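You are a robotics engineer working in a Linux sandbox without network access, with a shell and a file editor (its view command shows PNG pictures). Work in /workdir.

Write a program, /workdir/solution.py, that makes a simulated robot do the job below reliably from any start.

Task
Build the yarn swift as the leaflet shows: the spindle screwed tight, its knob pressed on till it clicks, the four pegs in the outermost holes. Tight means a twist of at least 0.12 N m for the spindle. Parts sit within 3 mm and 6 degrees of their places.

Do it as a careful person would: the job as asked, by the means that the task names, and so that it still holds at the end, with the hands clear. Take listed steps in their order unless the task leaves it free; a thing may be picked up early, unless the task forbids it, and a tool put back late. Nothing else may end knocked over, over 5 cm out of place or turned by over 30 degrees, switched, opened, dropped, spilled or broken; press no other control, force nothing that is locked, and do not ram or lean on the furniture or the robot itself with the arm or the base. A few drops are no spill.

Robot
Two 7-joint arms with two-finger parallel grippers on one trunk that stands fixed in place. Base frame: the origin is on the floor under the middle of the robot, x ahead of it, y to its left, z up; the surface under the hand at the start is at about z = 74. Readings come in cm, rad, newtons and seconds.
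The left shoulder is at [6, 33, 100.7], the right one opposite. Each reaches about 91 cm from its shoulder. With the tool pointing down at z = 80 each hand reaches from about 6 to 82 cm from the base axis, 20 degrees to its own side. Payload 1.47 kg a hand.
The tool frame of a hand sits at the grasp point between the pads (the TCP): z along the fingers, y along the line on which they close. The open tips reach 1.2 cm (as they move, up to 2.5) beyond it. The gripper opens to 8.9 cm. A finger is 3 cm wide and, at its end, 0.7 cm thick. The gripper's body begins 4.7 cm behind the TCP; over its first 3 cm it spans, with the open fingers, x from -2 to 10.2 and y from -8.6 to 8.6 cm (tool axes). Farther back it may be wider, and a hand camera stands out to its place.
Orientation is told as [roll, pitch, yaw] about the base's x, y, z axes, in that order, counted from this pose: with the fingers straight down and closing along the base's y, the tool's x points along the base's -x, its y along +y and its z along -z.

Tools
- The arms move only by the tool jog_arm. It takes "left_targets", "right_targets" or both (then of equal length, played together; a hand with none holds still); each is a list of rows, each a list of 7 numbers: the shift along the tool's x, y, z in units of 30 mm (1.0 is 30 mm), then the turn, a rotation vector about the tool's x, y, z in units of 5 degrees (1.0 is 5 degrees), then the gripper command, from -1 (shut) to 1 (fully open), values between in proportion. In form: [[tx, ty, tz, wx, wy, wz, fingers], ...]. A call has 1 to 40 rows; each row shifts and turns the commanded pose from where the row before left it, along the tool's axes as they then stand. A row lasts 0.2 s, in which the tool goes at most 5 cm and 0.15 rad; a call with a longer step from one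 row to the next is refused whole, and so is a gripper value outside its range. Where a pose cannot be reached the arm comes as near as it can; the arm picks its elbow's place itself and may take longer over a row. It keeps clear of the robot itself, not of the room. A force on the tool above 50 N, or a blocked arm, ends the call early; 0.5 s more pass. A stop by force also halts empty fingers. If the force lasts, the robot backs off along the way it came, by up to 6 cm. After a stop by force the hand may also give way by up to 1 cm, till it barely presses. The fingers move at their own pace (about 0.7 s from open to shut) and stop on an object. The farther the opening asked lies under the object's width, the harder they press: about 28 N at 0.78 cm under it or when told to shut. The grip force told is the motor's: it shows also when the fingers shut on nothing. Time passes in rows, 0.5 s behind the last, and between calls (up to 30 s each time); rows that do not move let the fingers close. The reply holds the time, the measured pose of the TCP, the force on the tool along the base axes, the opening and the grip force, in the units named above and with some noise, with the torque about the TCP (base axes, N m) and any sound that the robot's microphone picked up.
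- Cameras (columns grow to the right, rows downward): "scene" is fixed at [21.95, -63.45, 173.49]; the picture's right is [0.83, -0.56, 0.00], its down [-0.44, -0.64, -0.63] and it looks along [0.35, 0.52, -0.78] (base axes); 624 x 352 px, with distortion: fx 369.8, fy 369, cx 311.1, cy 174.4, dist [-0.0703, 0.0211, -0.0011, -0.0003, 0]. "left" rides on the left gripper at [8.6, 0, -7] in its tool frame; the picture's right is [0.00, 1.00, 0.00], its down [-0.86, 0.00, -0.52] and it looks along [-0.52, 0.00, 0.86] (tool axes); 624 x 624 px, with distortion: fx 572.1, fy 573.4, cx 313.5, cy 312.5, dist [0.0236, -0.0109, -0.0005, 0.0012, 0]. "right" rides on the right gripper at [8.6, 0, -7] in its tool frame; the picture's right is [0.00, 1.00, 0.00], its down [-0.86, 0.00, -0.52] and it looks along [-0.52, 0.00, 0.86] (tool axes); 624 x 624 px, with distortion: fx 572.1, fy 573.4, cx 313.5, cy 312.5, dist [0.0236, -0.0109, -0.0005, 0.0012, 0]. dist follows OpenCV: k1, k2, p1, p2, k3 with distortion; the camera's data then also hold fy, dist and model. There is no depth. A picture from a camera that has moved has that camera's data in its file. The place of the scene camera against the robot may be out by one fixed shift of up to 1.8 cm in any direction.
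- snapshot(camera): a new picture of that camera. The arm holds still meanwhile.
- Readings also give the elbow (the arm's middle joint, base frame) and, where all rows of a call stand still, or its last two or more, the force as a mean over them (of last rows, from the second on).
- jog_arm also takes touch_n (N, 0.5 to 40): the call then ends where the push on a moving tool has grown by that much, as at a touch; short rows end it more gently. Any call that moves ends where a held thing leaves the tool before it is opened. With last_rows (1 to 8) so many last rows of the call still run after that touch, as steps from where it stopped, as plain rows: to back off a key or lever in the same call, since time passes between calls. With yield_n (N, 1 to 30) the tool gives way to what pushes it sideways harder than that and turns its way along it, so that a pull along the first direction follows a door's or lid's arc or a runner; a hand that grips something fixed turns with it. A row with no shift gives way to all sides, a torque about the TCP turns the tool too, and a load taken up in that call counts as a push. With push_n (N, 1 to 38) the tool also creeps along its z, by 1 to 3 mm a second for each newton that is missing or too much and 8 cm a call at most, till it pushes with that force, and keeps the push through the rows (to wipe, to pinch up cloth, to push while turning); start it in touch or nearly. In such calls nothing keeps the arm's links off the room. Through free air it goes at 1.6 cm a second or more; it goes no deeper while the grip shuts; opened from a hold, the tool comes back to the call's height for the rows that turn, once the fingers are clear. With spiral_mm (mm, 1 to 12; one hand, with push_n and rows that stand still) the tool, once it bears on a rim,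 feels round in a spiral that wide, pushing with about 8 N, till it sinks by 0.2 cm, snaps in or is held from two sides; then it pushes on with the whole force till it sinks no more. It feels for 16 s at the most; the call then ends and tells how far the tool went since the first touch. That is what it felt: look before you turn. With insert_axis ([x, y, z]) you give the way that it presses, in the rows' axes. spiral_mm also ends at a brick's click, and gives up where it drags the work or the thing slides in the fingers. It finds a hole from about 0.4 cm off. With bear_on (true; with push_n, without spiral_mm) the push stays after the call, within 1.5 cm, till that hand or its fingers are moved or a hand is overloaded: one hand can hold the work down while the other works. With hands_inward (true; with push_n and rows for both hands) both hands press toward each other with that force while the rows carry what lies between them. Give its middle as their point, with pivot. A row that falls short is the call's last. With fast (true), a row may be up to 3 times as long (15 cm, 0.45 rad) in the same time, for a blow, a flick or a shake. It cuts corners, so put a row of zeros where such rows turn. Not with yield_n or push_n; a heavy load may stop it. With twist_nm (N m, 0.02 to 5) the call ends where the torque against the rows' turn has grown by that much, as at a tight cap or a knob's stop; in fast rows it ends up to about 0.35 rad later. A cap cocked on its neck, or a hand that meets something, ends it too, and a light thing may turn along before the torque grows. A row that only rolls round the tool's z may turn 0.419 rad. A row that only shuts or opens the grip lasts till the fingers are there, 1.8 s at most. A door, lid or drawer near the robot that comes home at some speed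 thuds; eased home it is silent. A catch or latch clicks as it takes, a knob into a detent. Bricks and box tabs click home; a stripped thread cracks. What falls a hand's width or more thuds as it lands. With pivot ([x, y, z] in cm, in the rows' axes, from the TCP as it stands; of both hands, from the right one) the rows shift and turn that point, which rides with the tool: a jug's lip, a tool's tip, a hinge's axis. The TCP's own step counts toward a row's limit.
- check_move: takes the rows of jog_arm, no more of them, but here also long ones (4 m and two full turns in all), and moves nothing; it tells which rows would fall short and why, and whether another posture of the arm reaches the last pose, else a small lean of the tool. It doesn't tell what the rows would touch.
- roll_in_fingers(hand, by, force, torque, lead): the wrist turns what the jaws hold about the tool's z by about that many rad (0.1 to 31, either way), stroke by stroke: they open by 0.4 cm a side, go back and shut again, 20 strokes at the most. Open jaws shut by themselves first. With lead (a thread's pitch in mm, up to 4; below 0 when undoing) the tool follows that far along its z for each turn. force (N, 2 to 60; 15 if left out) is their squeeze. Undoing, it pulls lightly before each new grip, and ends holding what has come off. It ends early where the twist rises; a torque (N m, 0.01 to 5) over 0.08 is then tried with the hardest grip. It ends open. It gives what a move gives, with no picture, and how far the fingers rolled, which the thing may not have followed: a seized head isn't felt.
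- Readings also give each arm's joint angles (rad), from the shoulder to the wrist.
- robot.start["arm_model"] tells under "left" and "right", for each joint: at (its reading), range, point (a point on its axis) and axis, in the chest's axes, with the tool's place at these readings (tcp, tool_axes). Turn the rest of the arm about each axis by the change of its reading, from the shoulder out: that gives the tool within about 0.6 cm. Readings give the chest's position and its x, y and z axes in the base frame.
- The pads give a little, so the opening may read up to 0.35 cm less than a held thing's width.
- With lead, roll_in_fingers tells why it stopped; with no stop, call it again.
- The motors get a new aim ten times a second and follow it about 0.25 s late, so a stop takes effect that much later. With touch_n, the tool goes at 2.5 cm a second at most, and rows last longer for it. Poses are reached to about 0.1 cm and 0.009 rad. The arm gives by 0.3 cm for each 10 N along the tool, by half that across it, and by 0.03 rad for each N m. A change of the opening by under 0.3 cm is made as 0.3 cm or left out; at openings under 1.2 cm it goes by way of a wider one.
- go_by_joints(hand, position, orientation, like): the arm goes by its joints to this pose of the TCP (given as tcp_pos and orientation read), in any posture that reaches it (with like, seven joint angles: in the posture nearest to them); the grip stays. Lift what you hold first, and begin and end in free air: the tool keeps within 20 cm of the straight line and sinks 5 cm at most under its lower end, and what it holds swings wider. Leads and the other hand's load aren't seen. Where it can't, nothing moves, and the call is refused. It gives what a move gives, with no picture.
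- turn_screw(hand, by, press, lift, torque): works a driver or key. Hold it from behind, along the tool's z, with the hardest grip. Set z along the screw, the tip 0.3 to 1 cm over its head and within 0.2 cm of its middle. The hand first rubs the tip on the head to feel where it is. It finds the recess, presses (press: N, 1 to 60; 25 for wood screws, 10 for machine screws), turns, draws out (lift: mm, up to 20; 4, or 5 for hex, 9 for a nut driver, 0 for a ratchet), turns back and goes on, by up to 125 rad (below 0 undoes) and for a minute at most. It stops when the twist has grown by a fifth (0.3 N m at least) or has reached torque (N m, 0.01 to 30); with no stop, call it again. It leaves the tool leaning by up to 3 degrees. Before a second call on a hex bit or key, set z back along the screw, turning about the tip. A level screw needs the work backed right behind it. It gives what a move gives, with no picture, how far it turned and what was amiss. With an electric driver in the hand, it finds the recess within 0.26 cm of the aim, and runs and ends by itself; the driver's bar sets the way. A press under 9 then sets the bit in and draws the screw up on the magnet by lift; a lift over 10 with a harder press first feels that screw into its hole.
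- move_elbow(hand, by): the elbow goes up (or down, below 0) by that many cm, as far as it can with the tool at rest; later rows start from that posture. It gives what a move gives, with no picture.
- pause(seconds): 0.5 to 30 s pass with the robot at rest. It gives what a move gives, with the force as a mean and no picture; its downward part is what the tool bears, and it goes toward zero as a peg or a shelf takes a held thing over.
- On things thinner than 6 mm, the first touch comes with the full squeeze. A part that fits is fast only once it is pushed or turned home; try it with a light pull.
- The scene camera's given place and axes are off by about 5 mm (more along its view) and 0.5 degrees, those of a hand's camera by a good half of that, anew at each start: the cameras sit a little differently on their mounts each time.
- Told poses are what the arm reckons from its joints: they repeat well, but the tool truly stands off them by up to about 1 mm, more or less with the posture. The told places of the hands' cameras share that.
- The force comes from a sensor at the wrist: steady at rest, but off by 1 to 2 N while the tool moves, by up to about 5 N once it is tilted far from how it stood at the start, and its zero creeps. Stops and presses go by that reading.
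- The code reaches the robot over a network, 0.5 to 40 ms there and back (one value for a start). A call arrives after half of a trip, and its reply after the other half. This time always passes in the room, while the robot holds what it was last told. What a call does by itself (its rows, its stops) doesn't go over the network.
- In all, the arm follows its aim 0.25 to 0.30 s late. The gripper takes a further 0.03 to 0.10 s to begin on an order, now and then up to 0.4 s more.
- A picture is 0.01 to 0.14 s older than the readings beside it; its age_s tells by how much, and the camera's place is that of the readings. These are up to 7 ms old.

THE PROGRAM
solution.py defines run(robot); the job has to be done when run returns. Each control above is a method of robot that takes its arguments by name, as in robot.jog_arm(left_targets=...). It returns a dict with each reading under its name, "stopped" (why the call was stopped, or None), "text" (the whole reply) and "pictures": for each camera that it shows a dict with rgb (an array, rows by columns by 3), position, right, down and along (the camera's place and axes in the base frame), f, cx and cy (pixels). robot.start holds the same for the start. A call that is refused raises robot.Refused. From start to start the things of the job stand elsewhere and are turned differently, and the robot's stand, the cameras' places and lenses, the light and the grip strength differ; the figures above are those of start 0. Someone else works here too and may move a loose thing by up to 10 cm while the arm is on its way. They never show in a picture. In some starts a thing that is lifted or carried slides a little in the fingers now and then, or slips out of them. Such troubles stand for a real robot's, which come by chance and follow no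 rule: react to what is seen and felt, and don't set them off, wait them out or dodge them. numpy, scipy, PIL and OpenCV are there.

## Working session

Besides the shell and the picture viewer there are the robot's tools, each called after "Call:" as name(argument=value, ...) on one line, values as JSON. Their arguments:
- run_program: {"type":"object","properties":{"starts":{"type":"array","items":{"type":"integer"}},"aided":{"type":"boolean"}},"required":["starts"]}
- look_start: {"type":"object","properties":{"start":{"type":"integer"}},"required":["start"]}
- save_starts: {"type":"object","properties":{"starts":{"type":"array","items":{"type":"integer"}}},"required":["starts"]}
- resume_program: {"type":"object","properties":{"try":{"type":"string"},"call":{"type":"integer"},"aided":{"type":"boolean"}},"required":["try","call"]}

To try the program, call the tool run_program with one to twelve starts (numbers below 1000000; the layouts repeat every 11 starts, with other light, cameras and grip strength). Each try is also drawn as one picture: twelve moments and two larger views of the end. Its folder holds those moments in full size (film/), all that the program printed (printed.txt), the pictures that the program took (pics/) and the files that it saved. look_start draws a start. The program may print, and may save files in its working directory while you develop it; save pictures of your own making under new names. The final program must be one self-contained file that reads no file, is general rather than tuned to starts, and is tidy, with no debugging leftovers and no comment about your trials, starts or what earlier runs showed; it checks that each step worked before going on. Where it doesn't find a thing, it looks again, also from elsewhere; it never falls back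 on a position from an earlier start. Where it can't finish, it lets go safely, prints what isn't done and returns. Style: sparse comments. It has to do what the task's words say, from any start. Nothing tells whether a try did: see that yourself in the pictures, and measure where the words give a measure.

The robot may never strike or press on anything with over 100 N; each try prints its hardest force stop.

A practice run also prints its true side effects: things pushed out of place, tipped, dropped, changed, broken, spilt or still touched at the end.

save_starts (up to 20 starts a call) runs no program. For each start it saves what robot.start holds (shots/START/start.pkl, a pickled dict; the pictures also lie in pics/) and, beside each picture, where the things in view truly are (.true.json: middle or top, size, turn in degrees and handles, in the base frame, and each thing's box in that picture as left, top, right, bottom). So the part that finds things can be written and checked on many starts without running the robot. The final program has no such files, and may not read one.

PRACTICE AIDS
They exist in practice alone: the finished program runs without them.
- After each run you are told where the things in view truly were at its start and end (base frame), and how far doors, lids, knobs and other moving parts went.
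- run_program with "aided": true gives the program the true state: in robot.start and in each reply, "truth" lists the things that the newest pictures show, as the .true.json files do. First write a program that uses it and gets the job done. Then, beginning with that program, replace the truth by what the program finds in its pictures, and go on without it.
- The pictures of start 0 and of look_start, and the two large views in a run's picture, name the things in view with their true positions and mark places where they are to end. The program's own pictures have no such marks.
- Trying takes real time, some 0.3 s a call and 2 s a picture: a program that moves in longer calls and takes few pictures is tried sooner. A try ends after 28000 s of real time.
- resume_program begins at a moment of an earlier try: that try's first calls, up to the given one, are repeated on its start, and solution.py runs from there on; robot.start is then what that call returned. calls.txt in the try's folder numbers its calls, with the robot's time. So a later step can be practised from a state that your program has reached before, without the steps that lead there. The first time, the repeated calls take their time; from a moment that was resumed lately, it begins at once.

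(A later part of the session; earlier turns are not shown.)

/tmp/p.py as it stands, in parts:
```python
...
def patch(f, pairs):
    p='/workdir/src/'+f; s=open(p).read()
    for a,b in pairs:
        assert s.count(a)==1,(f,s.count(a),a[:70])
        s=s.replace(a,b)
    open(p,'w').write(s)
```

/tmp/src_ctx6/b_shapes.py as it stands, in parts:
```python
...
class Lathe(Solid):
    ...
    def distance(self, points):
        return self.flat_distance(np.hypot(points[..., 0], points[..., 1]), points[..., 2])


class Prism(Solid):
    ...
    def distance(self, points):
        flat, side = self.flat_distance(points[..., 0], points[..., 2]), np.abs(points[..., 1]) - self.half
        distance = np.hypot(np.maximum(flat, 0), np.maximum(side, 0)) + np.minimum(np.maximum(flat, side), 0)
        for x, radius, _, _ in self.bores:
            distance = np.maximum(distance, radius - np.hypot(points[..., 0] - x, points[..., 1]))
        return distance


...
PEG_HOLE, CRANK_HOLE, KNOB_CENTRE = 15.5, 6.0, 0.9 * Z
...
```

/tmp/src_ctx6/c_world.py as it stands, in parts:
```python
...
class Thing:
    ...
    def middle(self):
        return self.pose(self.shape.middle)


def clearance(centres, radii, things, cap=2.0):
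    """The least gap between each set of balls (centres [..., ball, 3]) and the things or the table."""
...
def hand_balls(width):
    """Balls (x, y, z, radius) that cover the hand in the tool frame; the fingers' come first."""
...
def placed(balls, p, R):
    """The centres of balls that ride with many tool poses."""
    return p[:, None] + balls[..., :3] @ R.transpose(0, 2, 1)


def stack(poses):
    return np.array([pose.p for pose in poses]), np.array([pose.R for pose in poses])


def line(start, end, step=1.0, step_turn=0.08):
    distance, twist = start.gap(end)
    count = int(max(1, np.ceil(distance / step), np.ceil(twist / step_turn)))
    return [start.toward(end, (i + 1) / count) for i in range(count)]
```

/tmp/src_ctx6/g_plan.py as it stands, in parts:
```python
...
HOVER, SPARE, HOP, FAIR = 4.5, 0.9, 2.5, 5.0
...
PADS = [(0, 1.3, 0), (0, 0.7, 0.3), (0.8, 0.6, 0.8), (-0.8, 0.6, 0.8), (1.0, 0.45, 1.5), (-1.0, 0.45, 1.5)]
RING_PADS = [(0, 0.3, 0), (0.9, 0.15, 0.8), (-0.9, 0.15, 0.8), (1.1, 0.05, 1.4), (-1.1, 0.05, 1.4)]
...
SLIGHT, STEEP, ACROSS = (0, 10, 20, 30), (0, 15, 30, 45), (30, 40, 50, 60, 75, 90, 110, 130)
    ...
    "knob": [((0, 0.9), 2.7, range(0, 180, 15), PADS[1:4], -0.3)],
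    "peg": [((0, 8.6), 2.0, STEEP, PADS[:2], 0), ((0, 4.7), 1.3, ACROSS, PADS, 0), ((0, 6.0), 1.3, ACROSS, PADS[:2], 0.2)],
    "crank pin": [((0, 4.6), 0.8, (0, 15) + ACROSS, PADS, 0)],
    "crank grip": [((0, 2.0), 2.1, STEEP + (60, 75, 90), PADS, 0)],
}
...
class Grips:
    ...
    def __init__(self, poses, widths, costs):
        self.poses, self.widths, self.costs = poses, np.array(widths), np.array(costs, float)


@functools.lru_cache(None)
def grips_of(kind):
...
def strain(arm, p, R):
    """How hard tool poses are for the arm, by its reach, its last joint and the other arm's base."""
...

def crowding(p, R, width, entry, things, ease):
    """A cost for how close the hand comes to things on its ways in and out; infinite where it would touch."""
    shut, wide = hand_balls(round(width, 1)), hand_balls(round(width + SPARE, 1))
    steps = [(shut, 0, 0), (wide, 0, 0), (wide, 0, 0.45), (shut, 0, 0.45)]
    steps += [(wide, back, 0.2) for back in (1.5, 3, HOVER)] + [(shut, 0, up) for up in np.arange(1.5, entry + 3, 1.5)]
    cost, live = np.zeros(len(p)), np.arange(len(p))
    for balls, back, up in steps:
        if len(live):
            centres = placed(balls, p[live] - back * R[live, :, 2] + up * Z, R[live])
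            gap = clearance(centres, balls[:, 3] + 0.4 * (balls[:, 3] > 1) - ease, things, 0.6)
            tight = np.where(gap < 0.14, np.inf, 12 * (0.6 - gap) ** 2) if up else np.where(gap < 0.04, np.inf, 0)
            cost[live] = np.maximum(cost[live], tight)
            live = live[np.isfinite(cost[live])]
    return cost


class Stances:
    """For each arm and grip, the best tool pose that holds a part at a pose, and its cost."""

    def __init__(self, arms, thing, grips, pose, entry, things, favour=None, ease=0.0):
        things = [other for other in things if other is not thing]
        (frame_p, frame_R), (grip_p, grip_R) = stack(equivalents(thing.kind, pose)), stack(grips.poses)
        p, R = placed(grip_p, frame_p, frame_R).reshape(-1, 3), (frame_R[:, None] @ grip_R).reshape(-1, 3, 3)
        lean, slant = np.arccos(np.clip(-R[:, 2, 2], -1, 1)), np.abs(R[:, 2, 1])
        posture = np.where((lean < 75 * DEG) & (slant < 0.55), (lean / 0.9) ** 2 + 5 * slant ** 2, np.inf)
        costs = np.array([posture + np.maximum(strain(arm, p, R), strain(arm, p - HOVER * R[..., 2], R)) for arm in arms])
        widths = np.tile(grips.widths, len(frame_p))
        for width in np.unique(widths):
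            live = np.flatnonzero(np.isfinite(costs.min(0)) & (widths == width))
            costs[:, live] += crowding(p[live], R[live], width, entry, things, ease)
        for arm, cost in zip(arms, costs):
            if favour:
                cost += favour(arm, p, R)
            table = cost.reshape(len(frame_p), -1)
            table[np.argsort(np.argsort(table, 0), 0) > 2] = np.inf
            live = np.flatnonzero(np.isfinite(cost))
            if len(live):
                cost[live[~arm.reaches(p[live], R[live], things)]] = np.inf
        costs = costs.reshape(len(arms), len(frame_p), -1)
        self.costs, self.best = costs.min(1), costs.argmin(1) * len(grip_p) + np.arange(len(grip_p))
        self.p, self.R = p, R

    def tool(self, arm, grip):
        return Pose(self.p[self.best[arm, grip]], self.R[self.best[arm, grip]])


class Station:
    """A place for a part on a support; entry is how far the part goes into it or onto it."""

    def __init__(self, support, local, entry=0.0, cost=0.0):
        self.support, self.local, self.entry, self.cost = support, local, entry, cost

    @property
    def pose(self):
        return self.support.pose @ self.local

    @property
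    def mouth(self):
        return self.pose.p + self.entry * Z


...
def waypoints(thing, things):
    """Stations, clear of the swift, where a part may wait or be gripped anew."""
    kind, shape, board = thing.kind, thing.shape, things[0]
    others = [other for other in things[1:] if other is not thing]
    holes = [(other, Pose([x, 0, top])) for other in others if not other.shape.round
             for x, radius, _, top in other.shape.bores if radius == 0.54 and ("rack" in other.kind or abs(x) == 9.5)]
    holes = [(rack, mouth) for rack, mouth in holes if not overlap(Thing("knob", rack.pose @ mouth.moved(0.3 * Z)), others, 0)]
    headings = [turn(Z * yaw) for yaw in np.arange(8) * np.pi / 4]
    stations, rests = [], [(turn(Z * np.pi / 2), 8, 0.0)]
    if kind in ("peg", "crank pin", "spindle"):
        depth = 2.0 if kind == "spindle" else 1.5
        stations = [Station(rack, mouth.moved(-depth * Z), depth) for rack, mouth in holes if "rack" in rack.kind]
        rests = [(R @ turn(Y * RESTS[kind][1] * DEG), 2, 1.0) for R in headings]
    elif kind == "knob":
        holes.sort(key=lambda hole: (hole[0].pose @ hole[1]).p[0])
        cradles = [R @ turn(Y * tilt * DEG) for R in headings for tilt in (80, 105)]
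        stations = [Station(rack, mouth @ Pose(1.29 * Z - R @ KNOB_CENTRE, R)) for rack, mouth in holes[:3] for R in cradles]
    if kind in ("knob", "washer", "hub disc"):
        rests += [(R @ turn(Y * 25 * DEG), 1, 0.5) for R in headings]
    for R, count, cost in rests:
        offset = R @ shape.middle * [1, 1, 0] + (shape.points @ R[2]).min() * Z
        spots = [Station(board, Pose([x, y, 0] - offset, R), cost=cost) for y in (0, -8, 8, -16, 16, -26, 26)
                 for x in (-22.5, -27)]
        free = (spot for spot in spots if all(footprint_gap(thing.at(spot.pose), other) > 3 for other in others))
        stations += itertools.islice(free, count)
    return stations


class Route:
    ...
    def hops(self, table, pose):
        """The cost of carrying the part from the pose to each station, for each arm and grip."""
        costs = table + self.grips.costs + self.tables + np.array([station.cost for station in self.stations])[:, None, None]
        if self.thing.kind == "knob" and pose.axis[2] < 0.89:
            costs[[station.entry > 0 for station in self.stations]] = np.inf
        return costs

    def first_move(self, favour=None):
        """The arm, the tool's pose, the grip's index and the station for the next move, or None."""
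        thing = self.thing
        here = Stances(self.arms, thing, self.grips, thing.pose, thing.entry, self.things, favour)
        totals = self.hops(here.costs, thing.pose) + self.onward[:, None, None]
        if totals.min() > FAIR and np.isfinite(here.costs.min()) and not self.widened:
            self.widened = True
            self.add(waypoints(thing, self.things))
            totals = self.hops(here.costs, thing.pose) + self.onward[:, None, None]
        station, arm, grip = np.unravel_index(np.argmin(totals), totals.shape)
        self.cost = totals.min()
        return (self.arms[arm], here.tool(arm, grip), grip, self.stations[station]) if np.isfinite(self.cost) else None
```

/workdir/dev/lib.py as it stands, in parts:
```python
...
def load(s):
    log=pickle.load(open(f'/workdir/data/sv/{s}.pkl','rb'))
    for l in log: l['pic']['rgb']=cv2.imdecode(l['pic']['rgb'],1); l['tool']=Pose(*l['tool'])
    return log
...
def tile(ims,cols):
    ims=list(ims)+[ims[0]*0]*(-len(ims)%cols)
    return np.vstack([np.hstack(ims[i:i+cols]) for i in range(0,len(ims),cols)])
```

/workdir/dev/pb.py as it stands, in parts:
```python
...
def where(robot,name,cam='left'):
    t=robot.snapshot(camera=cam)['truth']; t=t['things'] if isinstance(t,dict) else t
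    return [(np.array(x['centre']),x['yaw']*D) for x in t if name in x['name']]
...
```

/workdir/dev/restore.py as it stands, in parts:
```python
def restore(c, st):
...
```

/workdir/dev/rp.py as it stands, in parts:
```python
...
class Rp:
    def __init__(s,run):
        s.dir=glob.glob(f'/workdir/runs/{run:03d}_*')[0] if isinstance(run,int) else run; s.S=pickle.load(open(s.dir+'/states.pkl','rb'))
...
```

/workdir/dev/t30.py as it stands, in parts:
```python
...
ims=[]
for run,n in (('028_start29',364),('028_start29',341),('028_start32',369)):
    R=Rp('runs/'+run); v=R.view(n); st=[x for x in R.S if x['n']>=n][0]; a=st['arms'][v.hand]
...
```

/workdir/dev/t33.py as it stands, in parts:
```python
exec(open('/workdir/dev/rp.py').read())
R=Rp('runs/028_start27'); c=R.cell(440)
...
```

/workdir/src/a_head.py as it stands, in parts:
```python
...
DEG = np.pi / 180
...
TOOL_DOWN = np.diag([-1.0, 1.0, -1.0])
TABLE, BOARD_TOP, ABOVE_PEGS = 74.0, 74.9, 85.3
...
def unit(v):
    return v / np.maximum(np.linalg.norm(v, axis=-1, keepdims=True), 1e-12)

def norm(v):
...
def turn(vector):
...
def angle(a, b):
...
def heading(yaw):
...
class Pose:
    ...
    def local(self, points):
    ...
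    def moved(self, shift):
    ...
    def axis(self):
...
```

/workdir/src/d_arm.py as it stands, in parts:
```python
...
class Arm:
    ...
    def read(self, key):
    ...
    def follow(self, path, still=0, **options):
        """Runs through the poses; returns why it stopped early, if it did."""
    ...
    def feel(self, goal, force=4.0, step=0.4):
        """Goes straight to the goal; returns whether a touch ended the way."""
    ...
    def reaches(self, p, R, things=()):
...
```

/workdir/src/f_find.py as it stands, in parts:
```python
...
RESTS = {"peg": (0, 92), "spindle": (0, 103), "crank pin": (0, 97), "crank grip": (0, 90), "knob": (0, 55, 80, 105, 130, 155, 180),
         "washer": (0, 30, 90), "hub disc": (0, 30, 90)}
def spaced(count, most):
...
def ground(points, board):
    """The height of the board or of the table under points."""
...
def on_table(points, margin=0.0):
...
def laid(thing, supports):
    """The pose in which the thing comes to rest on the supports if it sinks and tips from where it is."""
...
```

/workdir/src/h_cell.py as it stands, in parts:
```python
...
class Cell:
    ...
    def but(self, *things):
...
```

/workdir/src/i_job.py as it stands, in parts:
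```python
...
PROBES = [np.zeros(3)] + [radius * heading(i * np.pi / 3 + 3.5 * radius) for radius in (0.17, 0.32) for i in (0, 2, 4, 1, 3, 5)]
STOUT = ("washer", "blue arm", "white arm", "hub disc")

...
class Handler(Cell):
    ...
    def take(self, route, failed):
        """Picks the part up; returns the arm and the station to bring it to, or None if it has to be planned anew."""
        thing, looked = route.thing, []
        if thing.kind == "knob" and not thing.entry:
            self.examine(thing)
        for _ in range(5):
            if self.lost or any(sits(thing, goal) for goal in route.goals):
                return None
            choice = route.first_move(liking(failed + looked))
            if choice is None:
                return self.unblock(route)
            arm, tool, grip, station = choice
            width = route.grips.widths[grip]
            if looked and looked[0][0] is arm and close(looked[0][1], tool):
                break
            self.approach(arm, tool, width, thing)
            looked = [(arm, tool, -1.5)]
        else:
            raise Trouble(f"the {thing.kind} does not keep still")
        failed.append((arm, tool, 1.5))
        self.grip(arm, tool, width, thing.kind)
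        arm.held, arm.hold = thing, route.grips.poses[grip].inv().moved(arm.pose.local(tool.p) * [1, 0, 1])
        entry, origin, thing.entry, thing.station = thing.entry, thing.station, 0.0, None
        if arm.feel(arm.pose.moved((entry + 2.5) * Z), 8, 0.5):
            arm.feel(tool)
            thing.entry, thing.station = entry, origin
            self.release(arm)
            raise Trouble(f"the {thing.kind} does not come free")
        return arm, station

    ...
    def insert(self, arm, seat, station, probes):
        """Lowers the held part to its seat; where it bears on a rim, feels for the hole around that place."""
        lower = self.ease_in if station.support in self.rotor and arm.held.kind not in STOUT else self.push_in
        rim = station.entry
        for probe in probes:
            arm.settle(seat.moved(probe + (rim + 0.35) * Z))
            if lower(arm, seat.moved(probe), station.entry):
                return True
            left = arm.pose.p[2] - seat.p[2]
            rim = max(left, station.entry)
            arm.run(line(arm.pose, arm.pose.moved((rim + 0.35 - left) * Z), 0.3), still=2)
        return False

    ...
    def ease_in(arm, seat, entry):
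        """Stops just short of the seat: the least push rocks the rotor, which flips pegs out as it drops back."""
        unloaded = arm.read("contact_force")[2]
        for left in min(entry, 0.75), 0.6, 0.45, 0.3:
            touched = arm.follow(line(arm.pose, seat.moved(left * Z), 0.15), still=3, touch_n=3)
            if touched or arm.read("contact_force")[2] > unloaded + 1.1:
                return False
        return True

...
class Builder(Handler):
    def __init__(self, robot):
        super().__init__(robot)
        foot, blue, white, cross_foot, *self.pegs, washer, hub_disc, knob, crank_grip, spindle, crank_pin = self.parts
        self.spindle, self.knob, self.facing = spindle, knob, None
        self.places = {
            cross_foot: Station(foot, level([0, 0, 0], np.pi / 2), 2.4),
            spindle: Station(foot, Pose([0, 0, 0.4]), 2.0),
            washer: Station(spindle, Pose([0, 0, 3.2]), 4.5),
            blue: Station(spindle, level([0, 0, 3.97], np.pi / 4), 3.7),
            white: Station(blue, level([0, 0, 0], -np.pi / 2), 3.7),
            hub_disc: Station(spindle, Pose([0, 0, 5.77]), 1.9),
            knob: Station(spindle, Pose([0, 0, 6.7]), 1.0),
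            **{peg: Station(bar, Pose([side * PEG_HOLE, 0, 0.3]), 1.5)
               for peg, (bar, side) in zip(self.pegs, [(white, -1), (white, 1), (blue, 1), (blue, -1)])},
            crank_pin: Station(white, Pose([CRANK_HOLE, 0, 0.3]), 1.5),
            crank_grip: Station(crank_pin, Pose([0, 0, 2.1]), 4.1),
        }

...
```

View /tmp/a.png

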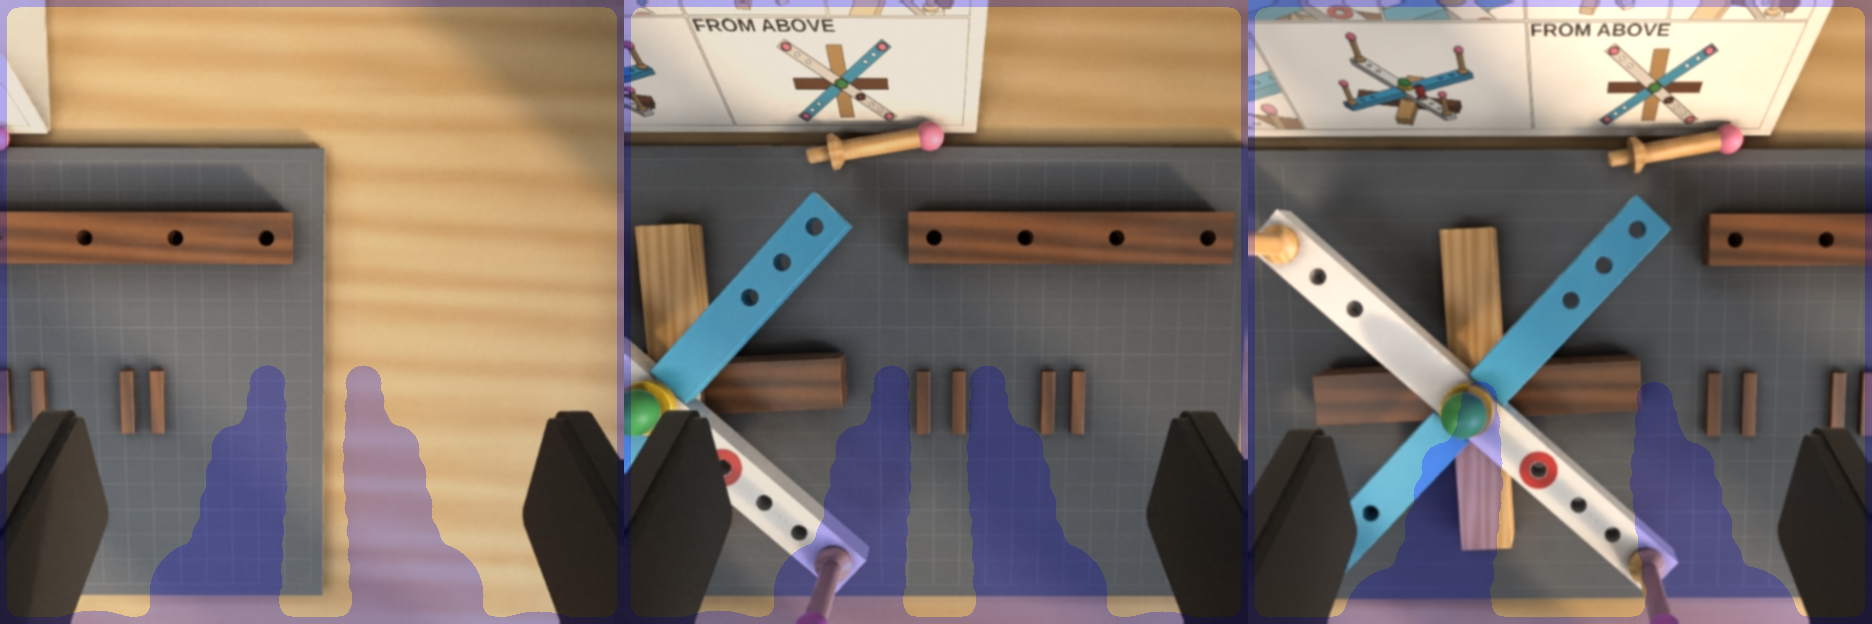

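```bash
cd /workdir && cp -r src /tmp/src_ctx7 && python3 - <<'E'
import sys; sys.path.insert(0,'/tmp'); from p import patch
patch('g_plan.py',[
('''        self.poses, self.widths, self.costs = poses, np.array(widths), np.array(costs, float)
''','''        self.poses, self.widths, self.costs = poses, np.array(widths), np.array(costs, float)
        self.sideways = np.abs(stack(poses)[1][:, 2, 2]) < 0.8
'''),
('''def crowding(p, R, width, entry, things, ease):
    """A cost for how close the hand comes to things on its ways in and out; infinite where it would touch."""
    shut, wide = hand_balls(round(width, 1)), hand_balls(round(width + SPARE, 1))
    steps = [(shut, 0, 0), (wide, 0, 0), (wide, 0, 0.45), (shut, 0, 0.45)]
    steps += [(wide, back, 0.2) for back in (1.5, 3, HOVER)] + [(shut, 0, up) for up in np.arange(1.5, entry + 3, 1.5)]
    cost, live = np.zeros(len(p)), np.arange(len(p))
    for balls, back, up in steps:
        if len(live):
            centres = placed(balls, p[live] - back * R[live, :, 2] + up * Z, R[live])
            gap = clearance(centres, balls[:, 3] + 0.4 * (balls[:, 3] > 1) - ease, things, 0.6)
            tight = np.where(gap < 0.14, np.inf, 12 * (0.6 - gap) ** 2) if up else np.where(gap < 0.04, np.inf, 0)
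''','''def way_out(entry, slide=np.zeros(3)):
    """The shifts through which a gripped part is taken away: just off the ground, along the slide, and up."""
    along = [0.45 * Z + share * slide for share in np.linspace(0, 1, int(np.ceil(norm(slide) / 1.5)) + 1)]
    return np.array(along + [slide + up * Z for up in np.arange(1.5, max(entry + 3, 6.5), 1.5)])


def slides(thing, things):
    """Level shifts, shortest first, after which the part can be lifted clear of the arms above it."""
    points = thing.pose(thing.shape.points[spaced(len(thing.shape.points), 300)])
    others = [other for other in things if other is not thing]
    above = [other for other in others if "arm" in other.kind and other.pose.p[2] > max(thing.middle[2], BOARD_TOP + 3)]
    ways = [heading(i * np.pi / 6) for i in range(12)]
    for length in (0, 1.5, 3, 4.5, 7, 10):
        for way in list(ways) if length else [X]:
            gaps = clearance(points + way_out(0, length * way)[:, None], 0, above)
            if gaps.min() > 0.4 and not length:
                yield np.zeros(3)
            elif gaps.min() > 0.4 and clearance(points + way_out(0, length * way)[1:, None], 0, others).min() > 0.1:
                ways = [other for other in ways if other is not way or length < 4]
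                yield length * way


def crowding(p, R, width, shifts, things, ease):
    """A cost for how close the hand comes to things on its ways in and out; infinite where it would touch."""
    shut, wide = hand_balls(round(width, 1)), hand_balls(round(width + SPARE, 1))
    steps = [(shut, 0, 0 * Z), (wide, 0, 0 * Z), (wide, 0, 0.45 * Z)]
    steps += [(wide, back, 0.2 * Z) for back in (1.5, 3, HOVER)] + [(shut, 0, shift) for shift in shifts]
    cost, live = np.zeros(len(p)), np.arange(len(p))
    for balls, back, shift in steps:
        if len(live):
            centres = placed(balls, p[live] - back * R[live, :, 2] + shift, R[live])
            gap = clearance(centres, balls[:, 3] + 0.4 * (balls[:, 3] > 1) - ease, things, 0.6)
            tight = np.where(gap < 0.14, np.inf, 12 * (0.6 - gap) ** 2) if shift[2] else np.where(gap < 0.04, np.inf, 0)
'''),
('''things, favour=None, ease=0.0):''','''things, favour=None, ease=0.0, slide=np.zeros(3)):'''),
('''width, entry, things, ease)
        for arm''','''width, way_out(entry, slide), things, ease)
        for arm'''),
('''    def __init__(self, support, local, entry=0.0, cost=0.0):
        self.support, self.local, self.entry, self.cost = support, local, entry, cost
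''','''    def __init__(self, support, local, entry=0.0, cost=0.0, rocks=False):
        self.support, self.local, self.entry, self.cost, self.rocks = support, local, entry, cost, rocks
'''),
('''R), cost=cost) for y in (0, -8, 8, -16, 16, -26, 26)
                 for x in (-22.5, -27)]''','''R), cost=cost + extra)
                 for y in (0, -8, 8, -16, 16, -26, 26) for x, extra in ((-22.5, 0), (-27, 0.7))]'''),
('''        costs = table + self.grips.costs + self.tables + np.array([station.cost for station in self.stations])[:, None, None]
''','''        extras = np.array([station.cost + 2 * FAIR * station.rocks * self.grips.sideways for station in self.stations])
        costs = table + self.grips.costs + self.tables + extras[:, None]
'''),
('''        here = Stances(self.arms, thing, self.grips, thing.pose, thing.entry, self.things, favour)
        totals =''','''        here, self.slide = pickup(self.arms, thing, self.things, favour)
        totals ='''),
('''class Station:''','''def pickup(arms, thing, things, favour=None):
    """The stances for picking a part up, and the slide that they are made for."""
    options = []
    for slide in itertools.islice(slides(thing, things), 10):
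        here = Stances(arms, thing, grips_of(thing.kind), thing.pose, thing.entry, things, favour, slide=slide)
        options.append(((here.costs + grips_of(thing.kind).costs).min() + 0.2 * norm(slide), here, slide))
        if options[-1][0] < FAIR:
            break
    return min(options, key=lambda option: option[0], default=(np.inf, None, None))[1:]


class Station:'''),
('''        totals = self.hops(here.costs, thing.pose) + self.onward[:, None, None]
        if totals.min() > FAIR and np.isfinite(here.costs.min()) and not self.widened:''','''        if here is None or not np.isfinite(here.costs.min()):
            return None
        totals = self.hops(here.costs, thing.pose) + self.onward[:, None, None]
        if totals.min() > FAIR and not self.widened:'''),
('''        thing = self.thing
        here,''','''        thing, self.cost = self.thing, np.inf
        here,'''),
])
patch('i_job.py',[
('''        if arm.feel(arm.pose.moved((entry + 2.5) * Z), 8, 0.5):
            arm.feel(tool)
''','''        corners = [arm.pose.moved(shift) for shift in (0 * Z, 0.45 * Z, 0.45 * Z + route.slide, route.slide + (entry + 2.5) * Z)]
        if arm.follow([pose for a, b in zip(corners, corners[1:]) for pose in line(a, b, 0.5)], touch_n=8):
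            arm.feel(tool)
'''),
('''self.ease_in if station.support in self.rotor and arm.held.kind not in STOUT else''','''self.ease_in if station.rocks else'''),
('''        unloaded = arm.read("contact_force")[2]
''','''        unloaded = arm.read("contact_force")
'''),
('''            if touched or arm.read("contact_force")[2] > unloaded + 1.1:
''','''            push = arm.read("contact_force") - unloaded
            if touched or push[2] > 1.1 + (left < 0.4) * norm(push[:2]):
'''),
('''0, 0.3]), 1.5)
               for''','''0, 0.3]), 1.5, rocks=True)
               for'''),
('''Pose([CRANK_HOLE, 0, 0.3]), 1.5)''','''Pose([CRANK_HOLE, 0, 0.3]), 1.5, rocks=True)'''),
('''Pose([0, 0, 2.1]), 4.1)''','''Pose([0, 0, 2.1]), 4.1, rocks=True)'''),
])
E
cat > dev/t34.py <<'E'
# Monte Carlo: can dropped parts be picked up?
exec(open('/workdir/dev/rp.py').read())
def gen(seed):
    rng=np.random.default_rng(seed); out=[]
    for run in ('028_start26','028_start30','028_start32','028_start35','028_start28'):
        R=Rp('runs/'+run)
        for st in R.S:
            if not st['tag'].startswith('bring') or st['lost']: continue
            kind=st['tag'][6:]
            if kind not in RESTS: continue
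            for k in range(2 if kind=='peg' else 3):
                c=restore(Builder(FakeRobot),st); cand=[t for t in c.free if t.kind==kind]
                if not cand: continue
                t=cand[rng.integers(len(cand))]; others=c.but(t); a,b=t.middle,c.places[t].pose.p
                for _ in range(200):
                    xy=(a+(b-a)*rng.random())[:2]+rng.normal(0,6,2)
                    tilt={'knob':rng.choice([0,0,80,130]),'washer':0,'hub disc':0}.get(kind,RESTS[kind][1])
                    Rr=turn(Z*rng.random()*6.28)@turn(Y*tilt*DEG)
                    def at(xy):
                        pts=t.shape.points@Rr.T; p=np.r_[xy,0]-Rr@t.shape.middle*[1,1,0]
                        p[2]=(ground(pts+p,c.things[0])-pts[:,2]).max(); return Pose(p,Rr)
                    def ok(xy):
                        P=at(xy)(t.shape.points[::7]); return on_table(P,0).all() and min(o.shape.distance(o.pose.local(P)).min() for o in others[1:])>0.02
                    if not ok(xy): continue
                    if rng.random()<.7:
                        d=Rr[:2,1]*rng.choice([-1,1])
                        for s in range(int(rng.random()*120)):
                            if not ok(xy+.1*d): break
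                            xy=xy+.1*d
                    t.pose=at(xy); t.pose=laid(t,others); t.entry=0; t.station=None
                    out.append((run,st,c.parts.index(t),t.pose.p,t.pose.R)); break
    return out
f='/tmp/mc.pkl'
if not os.path.exists(f): pickle.dump(gen(1),open(f,'wb')); sys.exit()
C=pickle.load(open(f,'rb')); part=int(sys.argv[1]); sel=[int(x) for x in sys.argv[2:]] or range(len(C)); t0=time.time(); n=0; bad=[]
for i in list(sel)[part::2]:
    run,st,k,p,Rr=C[i]; c=restore(Builder(FakeRobot),st); t=c.parts[k]; t.pose=Pose(p,Rr); t.entry=0; t.station=None; n+=1
    here,slide=pickup(c.arms,t,c.things)
    cost=np.inf if here is None else (here.costs+grips_of(t.kind).costs).min()
    if not np.isfinite(cost):
        h2,_=pickup(c.arms,t,c.but(*[o for o in c.free if o is not t])); free=h2 is not None and np.isfinite(h2.costs.min())
        P=t.pose(t.shape.points[::5]); near=sorted((round(float(o.shape.distance(o.pose.local(P)).min()),1),o.kind) for o in c.but(t)[1:])[:2]
        if not free: bad.append(i); print(i,t.kind,(t.middle-[0,c.foot.pose.p[1],0]).round(1),'y0',round(c.foot.pose.p[1]),'ax',t.pose.axis.round(1),near,'noslide' if here is None else '',len(c.rotor),flush=True)
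print(n,'cases',len(bad),'bad',*bad,'time',round(time.time()-t0))
E
export OMP_NUM_THREADS=1; rm -f /tmp/mc.pkl; python3 dev/t34.py; (python3 dev/t34.py 0 >/tmp/o1 2>&1 & python3 dev/t34.py 1 > /tmp/o2 2>&1; wait); cat /tmp/o1 /tmp/o2
```

```text
10 hub disc [75.1 -7.1 75.3] y0 2 ax [0. 0. 1.] [(3.6, 'blue arm'), (3.6, 'cross foot')]  2
12 knob [61.5 -6.5 76. ] y0 2 ax [0. 0. 1.] [(0.1, 'foot'), (2.1, 'white arm')]  2
14 knob [69.9 -4.6 76.3] y0 2 ax [0.7 0.7 0.2] [(1.6, 'blue arm'), (1.6, 'cross foot')]  2
20 peg [57.2 -6.7 76. ] y0 2 ax [ 1.   0.2 -0. ] [(1.1, 'foot'), (2.1, 'white arm')]  4
22 peg [ 72.7 -12.8  76. ] y0 2 ax [ 0.9 -0.3 -0. ] [(1.2, 'long rack'), (1.5, 'foot')]  5
24 crank pin [70.3 14.9 75.6] y0 2 ax [ 0.9  0.5 -0.1] [(1.7, 'short rack'), (2.0, 'foot')]  6
26 crank grip [70.5  7.4 76. ] y0 2 ax [-1.  -0.3  0. ] [(1.9, 'foot'), (2.2, 'white arm')]  7
30 spindle [75.9 16.8 76.3] y0 12 ax [ 0.8  0.5 -0.1] [(0.1, 'short rack'), (5.1, 'leaflet')]  0
40 knob [76.4 -9.8 76.1] y0 12 ax [ 0.3  0.7 -0.6] [(1.6, 'blue arm'), (4.6, 'long rack')]  2
42 peg [73.2  5.5 76. ] y0 12 ax [-0.8  0.6 -0. ] [(0.1, 'cross foot'), (2.4, 'white arm')]  2
44 peg [ 92.5 -30.4  75.1] y0 12 ax [ 1.  0. -0.] [(9.3, 'leaflet'), (10.5, 'long rack')]  3
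50 crank pin [67.1 17.9 75.6] y0 12 ax [-0.8 -0.6 -0.1] [(3.4, 'short rack'), (4.3, 'foot')]  6
66 knob [59.8 -7.8 76.1] y0 7 ax [ 0.5 -0.6 -0.6] [(1.6, 'white arm'), (2.0, 'foot')]  2
68 knob [ 72.2 -16.4  76.1] y0 7 ax [ 0.2  0.7 -0.6] [(0.1, 'long rack'), (4.5, 'blue arm')]  2
70 peg [ 65.  -13.3  76. ] y0 7 ax [ 1.  -0.1 -0. ] [(1.0, 'foot'), (2.4, 'rail')]  2
76 peg [ 79.6 -27.8  76. ] y0 7 ax [ 0.1  1.  -0. ] [(1.0, 'long rack'), (4.9, 'leaflet')]  5
78 crank pin [68.5 24.  75.6] y0 7 ax [-0.7  0.7 -0.1] [(2.4, 'short rack'), (10.0, 'white arm')]  6
80 crank grip [56.5  3.3 76. ] y0 7 ax [-1.   0.2  0. ] [(0.2, 'cross foot'), (2.5, 'blue arm')]  7
94 knob [ 76.5 -11.5  76.1] y0 -3 ax [-0.4  0.6 -0.6] [(1.6, 'blue arm'), (3.0, 'long rack')]  2
98 peg [ 99.2 -32.1  75.1] y0 -3 ax [ 0.2  1.  -0. ] [(7.8, 'leaflet'), (16.6, 'peg')]  3
102 peg [69.2 -7.9 76. ] y0 -3 ax [ 0.3  1.  -0. ] [(0.0, 'foot'), (1.6, 'cross foot')]  5
104 crank pin [63.1 33.1 75.7] y0 -3 ax [-0.8  0.6 -0.1] [(7.7, 'short rack'), (9.6, 'dowel')]  6
108 crank grip [86.1 24.9 75. ] y0 -3 ax [ 1.  -0.2 -0. ] [(1.6, 'leaflet'), (7.5, 'short rack')]  7
118 hub disc [61.6 -5.4 77. ] y0 -2 ax [-0.4  0.2  0.9] [(0.1, 'foot'), (1.4, 'white arm')]  2
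122 knob [ 72.4 -25.1  76.7] y0 -2 ax [0.3 0.9 0.2] [(0.0, 'long rack'), (4.2, 'peg')]  2
124 peg [58.6 -9.5 76. ] y0 -2 ax [ 0.2 -1.  -0. ] [(2.0, 'white arm'), (2.8, 'cross foot')]  2
132 crank pin [58.9 19.2 75.6] y0 -2 ax [ 0.9 -0.5 -0.1] [(6.2, 'foot'), (7.6, 'blue arm')]  6
136 crank grip [71.7 18.  76. ] y0 -2 ax [-0.5  0.9  0. ] [(0.1, 'short rack'), (5.2, 'white arm')]  7
69 cases 28 bad 10 12 14 20 22 24 26 30 40 42 44 50 66 68 70 76 78 80 94 98 102 104 108 118 122 124 132 136 time 24
19 peg [ 62.1 -11.   76. ] y0 2 ax [ 0.3 -1.  -0. ] [(0.0, 'foot'), (1.1, 'rail')] noslide 4
23 crank pin [62.1 18.2 75.6] y0 2 ax [ 1.  -0.1 -0.1] [(6.0, 'foot'), (7.8, 'blue arm')]  6
25 crank pin [72.4 13.4 75.6] y0 2 ax [ 0.4  0.9 -0.1] [(2.1, 'short rack'), (3.1, 'white arm')]  6
35 hub disc [69.3 -7.7 75.3] y0 12 ax [0. 0. 1.] [(0.6, 'foot'), (3.5, 'blue arm')]  2
37 hub disc [ 82.3 -13.7  75.4] y0 12 ax [-0.1  0.   1. ] [(0.0, 'leaflet'), (3.9, 'long rack')]  2
39 knob [82.  -0.3 76.1] y0 12 ax [ 0.2 -0.7 -0.6] [(1.1, 'leaflet'), (3.9, 'cross foot')]  2
41 peg [78.6 12.  76. ] y0 12 ax [ 0.9 -0.4 -0. ] [(1.3, 'leaflet'), (1.9, 'white arm')]  2
45 peg [ 58.7 -11.7  76. ] y0 12 ax [-0.9 -0.5 -0. ] [(0.2, 'foot'), (1.8, 'peg')]  4
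47 peg [62.  -9.5 76. ] y0 12 ax [-0.  1. -0.] [(0.1, 'foot'), (2.1, 'rail')]  5
49 crank pin [73.2 14.2 75.6] y0 12 ax [-0.3  1.  -0.1] [(1.3, 'short rack'), (2.6, 'white arm')]  6
51 crank pin [45.7  4.  74.8] y0 12 ax [-0.1 -1.  -0.1] [(7.2, 'blue arm'), (7.5, 'cross foot')]  6
63 hub disc [70.4 -3.6 75.3] y0 7 ax [0. 0. 1.] [(0.0, 'cross foot'), (1.8, 'foot')]  2
67 knob [ 55.7 -10.7  76.3] y0 7 ax [0.3 0.9 0.2] [(1.6, 'white arm'), (6.1, 'foot')]  2
71 peg [ 73.8 -12.1  76. ] y0 7 ax [ 0.5 -0.8 -0. ] [(0.1, 'long rack'), (2.0, 'blue arm')]  3
73 peg [ 79.1 -26.3  76. ] y0 7 ax [ 0.1  1.  -0. ] [(0.3, 'long rack'), (4.5, 'leaflet')]  4
77 crank pin [72.6 16.9 75.6] y0 7 ax [-0.8  0.6 -0.1] [(1.0, 'short rack'), (3.3, 'white arm')]  6
79 crank pin [58.9 14.7 75.6] y0 7 ax [ 0.6 -0.8 -0.1] [(2.2, 'foot'), (5.4, 'blue arm')]  6
81 crank grip [60.8 -3.4 76. ] y0 7 ax [ 0.9 -0.5 -0. ] [(0.0, 'cross foot'), (0.3, 'foot')]  7
89 hub disc [61.2 10.7 75.3] y0 -3 ax [0. 0. 1.] [(0.1, 'foot'), (3.0, 'peg')]  2
103 crank pin [60.4 25.7 75.7] y0 -3 ax [-1.  -0.1 -0.1] [(9.6, 'short rack'), (13.4, 'foot')]  6
105 crank pin [62.6 15.4 75.6] y0 -3 ax [ 0.2 -1.  -0.1] [(0.9, 'foot'), (7.0, 'blue arm')]  6
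107 crank grip [68.8  7.7 76. ] y0 -3 ax [-0.6  0.8  0. ] [(0.5, 'foot'), (2.2, 'white arm')]  7
117 hub disc [72.1 -5.2 75.3] y0 -2 ax [0. 0. 1.] [(1.8, 'cross foot'), (3.4, 'foot')]  2
119 hub disc [78.9  3.9 75.3] y0 -2 ax [0. 0. 1.] [(1.3, 'cross foot'), (2.7, 'leaflet')]  2
123 peg [ 79.7 -29.2  76. ] y0 -2 ax [-0. -1. -0.] [(1.3, 'long rack'), (2.5, 'peg')]  2
127 peg [ 74.4 -15.4  76. ] y0 -2 ax [-0.8 -0.7 -0. ] [(0.1, 'long rack'), (2.1, 'blue arm')]  4
131 crank pin [69.8 44.6 74.8] y0 -2 ax [-0.9  0.5 -0.1] [(8.0, 'dowel'), (12.7, 'crank grip')]  6
133 crank pin [71.6 27.3 76.4] y0 -2 ax [ 0.4 -0.9  0.2] [(0.0, 'short rack'), (2.4, 'crank grip')]  6
135 crank grip [57.4  6.4 76. ] y0 -2 ax [-0.8 -0.6  0. ] [(2.3, 'blue arm'), (3.0, 'cross foot')]  7
68 cases 29 bad 19 23 25 35 37 39 41 45 47 49 51 63 67 71 73 77 79 81 89 103 105 107 117 119 123 127 131 133 135 time 29
```

```bash
cd /workdir && grep -h -B3 -A3 "held thing left" runs/02[0-8]*/log.txt | grep "held thing left\|FOUND\|taken" | grep -v TEXT | cut -c1-150 | sed 's/  */ /g'; grep -c "SWIVEL" runs/02[0-8]*/log.txt | grep -v ":0"; sed -n '/^class Lathe/,/^class Prism/p' src/b_shapes.py | head -70
```

```text
#48 151s taken w 3.6 grip 27.5
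#49 154s jog_arm left 26 {} row 4 : the held thing left the tool p [63.91 26.88 86.49] F [-0.5 -0.1 -0.2] T [0.01, -0.08, -0.01] w 0.0 
#55 167s FOUND cross foot [64.61 30.44 76.1 ] tilt 0 q0.86
#238 853s taken w 4.06 grip 27.8
#239 856s jog_arm right 14 {} row 7 : the held thing left the tool p [68.52 -4.57 86.25] F [ 0.2 -0.1 -0.3] T [0.02, 0.02, 0.03] w 0.0 
#424 1653s jog_arm right 29 {} row 28 : the held thing left the tool p [ 69.42 -11.8 90.82] F [-0.6 0.7 -0.9] T [0.07, -0.11, -0.07] w 0.0 
#282 1295s taken w 2.67 grip 28.1
#283 1302s jog_arm right 40 {} row 15 : the held thing left the tool p [ 69.2 -28.57 88.52] F [ 0.6 0.1 -0.8] T [0.0, 0.09, -0.01] w 0.0 
#416 1675s taken w 1.27 grip 27.8
#420 1699s jog_arm right 9 {} row 8 : the held thing left the tool p [37.54 -2.58 78.03] F [-0.3 0.1 0.1] T [-0.01, -0.01, 0.03] w 0.0 
#265 1168s taken w 3.41 grip 27.8
#266 1171s jog_arm right 25 {} row 6 : the held thing left the tool p [ 65.76 -23.27 88.64] F [ 0.1 -0.3 0.8] T [0.07, 0.01, 0.01] w 0.0 
#272 1184s FOUND hub disc [ 64.67 -24.06 75.28] tilt 0 q0.77
#435 1655s taken w 1.92 grip 28.0
#436 1659s jog_arm right 18 {} row 11 : the held thing left the tool p [ 62.82 -15.25 95.8 ] F [ 0.1 -0.4 0.2] T [0.05, 0.01, 0.0] w 0.0 
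#499 1835s taken w 1.85 grip 28.3
#500 1838s jog_arm right 21 {} row 4 : the held thing left the tool p [ 71.1 -33.01 92.59] F [-0.3 -0.4 0.1] T [0.04, -0.04, 0.04] w 0.0 
runs/023_start18/log.txt:3
runs/026_start33/log.txt:1
class Lathe(Solid):
    """An outline of (radius, height) spun about z."""
    round = True

    def __init__(self, outline, paints, facets=48):
        super().__init__(outline, paints)
        phi = np.arange(facets) * 2 * np.pi / facets

        def spin(flat, at):
            flat = np.atleast_2d(flat)[:, None]
            return np.stack(np.broadcast_arrays(flat[..., 0] * np.cos(at), flat[..., 0] * np.sin(at), flat[..., 1]), -1)

        half = np.pi / facets
        for i, (corner, run, normal) in enumerate(zip(self.outline, self.runs, self.normals)):
            if corner[0] > 0 and self.convex[i]:
                at = phi if corner[0] > 0.75 else phi[::2]
                self.add_edges(spin(corner, at), spin([1, 0], at + np.pi / 2), spin(self.normals[i - 1], at),
                               spin(normal, at), self.paints[i])
            if corner[0] + run[0] / 2 > 0:
                self.add_skin(spin(self.along(i, 0.35), phi[::3]), spin(normal, phi[::3]), self.paints[i])
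                if abs(run[1]) > 0:
                    self.add_edges(spin(self.along(i, 0.15), phi), spin(unit(run), phi), spin(normal, phi - half),
                                   spin(normal, phi + half), self.paints[i])
        self.finish([self.outline, self.outline * [-1, 1]])

    def distance(self, points):
        return self.flat_distance(np.hypot(points[..., 0], points[..., 1]), points[..., 2])


class Prism(Solid):
```

```bash
cd /workdir && python3 - <<'E'
import sys; sys.path.insert(0,'/tmp'); from p import patch
patch('g_plan.py',[
('''class Stances:
''','''def efforts(arms, p, R, widths, shifts, things, ease=0.0):
    """For each arm, the cost of working at each of the tool poses."""
    lean, slant = np.arccos(np.clip(-R[:, 2, 2], -1, 1)), np.abs(R[:, 2, 1])
    posture = np.where((lean < 75 * DEG) & (slant < 0.72), (lean / 0.9) ** 2 + 5 * slant ** 2, np.inf)
    costs = np.array([posture + np.maximum(strain(arm, p, R), strain(arm, p - HOVER * R[..., 2], R)) for arm in arms])
    for width in np.unique(widths):
        live = np.flatnonzero(np.isfinite(costs.min(0)) & (widths == width))
        costs[:, live] += crowding(p[live], R[live], width, shifts, things, ease)
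    return costs


class Stances:
'''),
('''        lean, slant = np.arccos(np.clip(-R[:, 2, 2], -1, 1)), np.abs(R[:, 2, 1])
        posture = np.where((lean < 75 * DEG) & (slant < 0.55), (lean / 0.9) ** 2 + 5 * slant ** 2, np.inf)
        costs = np.array([posture + np.maximum(strain(arm, p, R), strain(arm, p - HOVER * R[..., 2], R)) for arm in arms])
        widths = np.tile(grips.widths, len(frame_p))
        for width in np.unique(widths):
            live = np.flatnonzero(np.isfinite(costs.min(0)) & (widths == width))
            costs[:, live] += crowding(p[live], R[live], width, way_out(entry, slide), things, ease)
''','''        costs = efforts(arms, p, R, np.tile(grips.widths, len(frame_p)), way_out(entry, slide), things, ease)
'''),
('''    """The stances for picking a part up, and the slide that they are made for."""''','''    """The least cost of picking a part up, the stances, and the slide that they are made for."""'''),
('''default=(np.inf, None, None))[1:]
''','''default=(np.inf, None, None))


def nudges(arms, thing, things):
    """Ways (cost, arm, tool's pose, slide) to shove a part into the open with the shut fingertips."""
    shape, others = thing.shape, [other for other in things if other is not thing]
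    points, tips = thing.pose(shape.points[spaced(len(shape.points), 200)]), hand_balls(0.0)
    tips, floor = tips[tips[:, 2] > 0], points[:, 2].min()
    anchors = np.unique((thing.pose(shape.middle * np.array([[0.3], [1], [1.7]])) * [1, 1, 0]).round(), axis=0)
    frames = np.array([turn(Z * yaw * DEG) @ turn(Y * lean * DEG) @ TOOL_DOWN @ turn(Z * roll * DEG) for yaw in range(0, 360, 15)
                       for lean in (0, 20, 40, 55) for roll in range(0, 360 if lean else 1, 90)])
    ends = placed(tips, np.zeros((len(frames), 3)), frames)
    lowest = ends[..., 2] - tips[:, 3] < (ends[..., 2] - tips[:, 3]).min(1, keepdims=True) + 0.1
    nose = np.sum((ends - tips[:, 3:] * Z) * lowest[..., None], 1) / lowest.sum(1)[:, None]
    for way in (heading(i * np.pi / 6) for i in range(12)):
        shifts = np.arange(0.5, 7.1, 0.5)[:, None] * way
        free = np.cumprod(clearance(points + 0.2 * Z + shifts[:, None], 0, others) > 0) * on_table(thing.middle + shifts, 8)
        if free.sum() < 3:
            continue
        room = np.array([np.mean(clearance((points + shift)[:, None] + 4 * Z, 0, others[1:], 5)) for shift in shifts])
        slide = shifts[np.argmax(free * (room - 0.05 * norm(shifts)) * (norm(shifts) > 1.4))]
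        after = min(pickup(arms, thing.at(thing.pose.moved(slide)), others)[0], 9) - room[np.argmin(norm(shifts - slide))]
        for retreat, cost in (-way, 0), (unit(Z - way), 1), (unit(Z - 0.3 * way), 2.5):
            p = ((anchors + (floor + 0.3) * Z)[:, None] - nose).reshape(-1, 3)
            R = np.tile(frames, (len(anchors), 1, 1))
            for _ in range(25):
                gaps = (shape.distance(thing.pose.local(placed(tips, p, R))) - tips[:, 3]).min(1)
                p = p + (np.maximum(0.1 - gaps, 0.1) * (gaps < 0.05))[:, None] * retreat
            costs = efforts(arms, p, R, np.zeros(len(p)), way_out(0, slide), others) + np.where(gaps < 0.3, 0, np.inf)
            for arm, row in zip(arms, costs):
                best = np.argsort(row)[:8]
                for i in best[np.isfinite(row[best]) & arm.reaches(p[best], R[best], others)][:1]:
                    yield after + cost + row[i], arm, Pose(p[i], R[i]), slide
'''),
('''        here, self.slide = pickup(self.arms, thing, self.things, favour)
        if here is None or not np.isfinite(here.costs.min()):''','''        cost, here, self.slide = pickup(self.arms, thing, self.things, favour)
        if not np.isfinite(cost):'''),
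('''    "crank pin": [((0, 4.6), 0.8, (0, 15) + ACROSS, PADS, 0)],
''','''    "crank pin": [((0, 4.6), 0.8, (0, 15) + ACROSS, PADS, 0), ((0, 4.0), 0.8, ACROSS, RING_PADS[:3], 1.5),
                  ((0, 1.8), 1.8, ACROSS, PADS[1:], 2)],
'''),
('''((0, 6.0), 1.3, ACROSS, PADS[:2], 0.2)],''','''((0, 6.0), 1.3, ACROSS, PADS[:2], 0.2),
            ((0, 8.6), 2.0, ACROSS[3:], PADS[1:], 2.5), ((0, 1.7), 2.4, ACROSS[2:], PADS[1:], 2.5)],'''),
])
E
python3 - <<'E'
s=open('/workdir/dev/t34.py').read()
a=s.index("    here,slide=pickup"); b=s.index("print(n,'cases'")
s=s[:a]+'''    for hop in range(4):
        cost=pickup(c.arms,t,c.things)[0]
        if np.isfinite(cost) or np.isfinite(pickup(c.arms,t,c.but(*[o for o in c.free if o is not t]))[0]): break
        t1=time.time(); N=sorted(nudges(c.arms,t,c.things),key=lambda x:x[0])
        P=t.pose(t.shape.points[::5]); near=sorted((round(float(o.shape.distance(o.pose.local(P)).min()),1),o.kind) for o in c.but(t)[1:])[:2]
        if V or not N or hop==3: print(i,hop,t.kind,(t.middle-[0,c.foot.pose.p[1],0]).round(1),'y0',round(c.foot.pose.p[1]),'ax',t.pose.axis.round(1),near,len(N),N and (round(float(N[0][0]),1),N[0][3].round(1),round(angle(N[0][2].axis,-Z)/DEG)),round(time.time()-t1),flush=True)
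        if not N or hop==3: bad.append(i); break
        t.pose=t.pose.moved(N[0][3]); t.pose=laid(t,c.but(t))
    H.append(hop)
'''+s[b:].replace("'time'","'hops',np.bincount(H),'time'")
s=s.replace("bad=[]","bad=[]; H=[]; V=os.environ.get('V')")
open('/workdir/dev/t34.py','w').write(s)
E
export OMP_NUM_THREADS=1;  (python3 dev/t34.py 0 >/tmp/o1 2>&1 & python3 dev/t34.py 1 > /tmp/o2 2>&1; wait); cat /tmp/o1 /tmp/o2
```

```text
10 0 hub disc [75.1 -7.1 75.3] y0 2 ax [0. 0. 1.] [(3.6, 'blue arm'), (3.6, 'cross foot')] 0 [] 8
12 0 knob [61.5 -6.5 76. ] y0 2 ax [0. 0. 1.] [(0.1, 'foot'), (2.1, 'white arm')] 0 [] 3
14 0 knob [69.9 -4.6 76.3] y0 2 ax [0.7 0.7 0.2] [(1.6, 'blue arm'), (1.6, 'cross foot')] 0 [] 8
20 1 peg [58.2 -8.4 76. ] y0 2 ax [ 1.   0.2 -0. ] [(0.1, 'foot'), (1.9, 'white arm')] 0 [] 5
26 0 crank grip [70.5  7.4 76. ] y0 2 ax [-1.  -0.3  0. ] [(1.9, 'foot'), (2.2, 'white arm')] 0 [] 11
40 0 knob [76.4 -9.8 76.1] y0 12 ax [ 0.3  0.7 -0.6] [(1.6, 'blue arm'), (4.6, 'long rack')] 0 [] 8
66 2 knob [59.8 -6.8 76.1] y0 7 ax [ 0.5 -0.6 -0.6] [(1.6, 'white arm'), (2.0, 'foot')] 0 [] 10
94 1 knob [ 76.3 -11.1  76.1] y0 -3 ax [-0.4  0.6 -0.6] [(1.6, 'blue arm'), (3.4, 'long rack')] 0 [] 6
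98 0 peg [ 99.2 -32.1  75.1] y0 -3 ax [ 0.2  1.  -0. ] [(7.8, 'leaflet'), (16.6, 'peg')] 0 [] 0
118 0 hub disc [61.6 -5.4 77. ] y0 -2 ax [-0.4  0.2  0.9] [(0.1, 'foot'), (1.4, 'white arm')] 0 [] 3
69 cases 10 bad 10 12 14 20 26 40 66 94 98 118 hops [57 11  1] time 180
35 3 hub disc [69.3 -5.2 75.3] y0 12 ax [0. 0. 1.] [(0.7, 'foot'), (1.8, 'cross foot')] 0 [] 5
63 0 hub disc [70.4 -3.6 75.3] y0 7 ax [0. 0. 1.] [(0.0, 'cross foot'), (1.8, 'foot')] 0 [] 4
67 0 knob [ 55.7 -10.7  76.3] y0 7 ax [0.3 0.9 0.2] [(1.6, 'white arm'), (6.1, 'foot')] 0 [] 8
81 0 crank grip [60.8 -3.4 76. ] y0 7 ax [ 0.9 -0.5 -0. ] [(0.0, 'cross foot'), (0.3, 'foot')] 0 [] 4
117 0 hub disc [72.1 -5.2 75.3] y0 -2 ax [0. 0. 1.] [(1.8, 'cross foot'), (3.4, 'foot')] 0 [] 7
135 1 crank grip [57.1  6.8 76. ] y0 -2 ax [-0.8 -0.6  0. ] [(2.3, 'blue arm'), (3.4, 'cross foot')] 0 [] 14
68 cases 6 bad 35 63 67 81 117 135 hops [53 14  0  1] time 204
```

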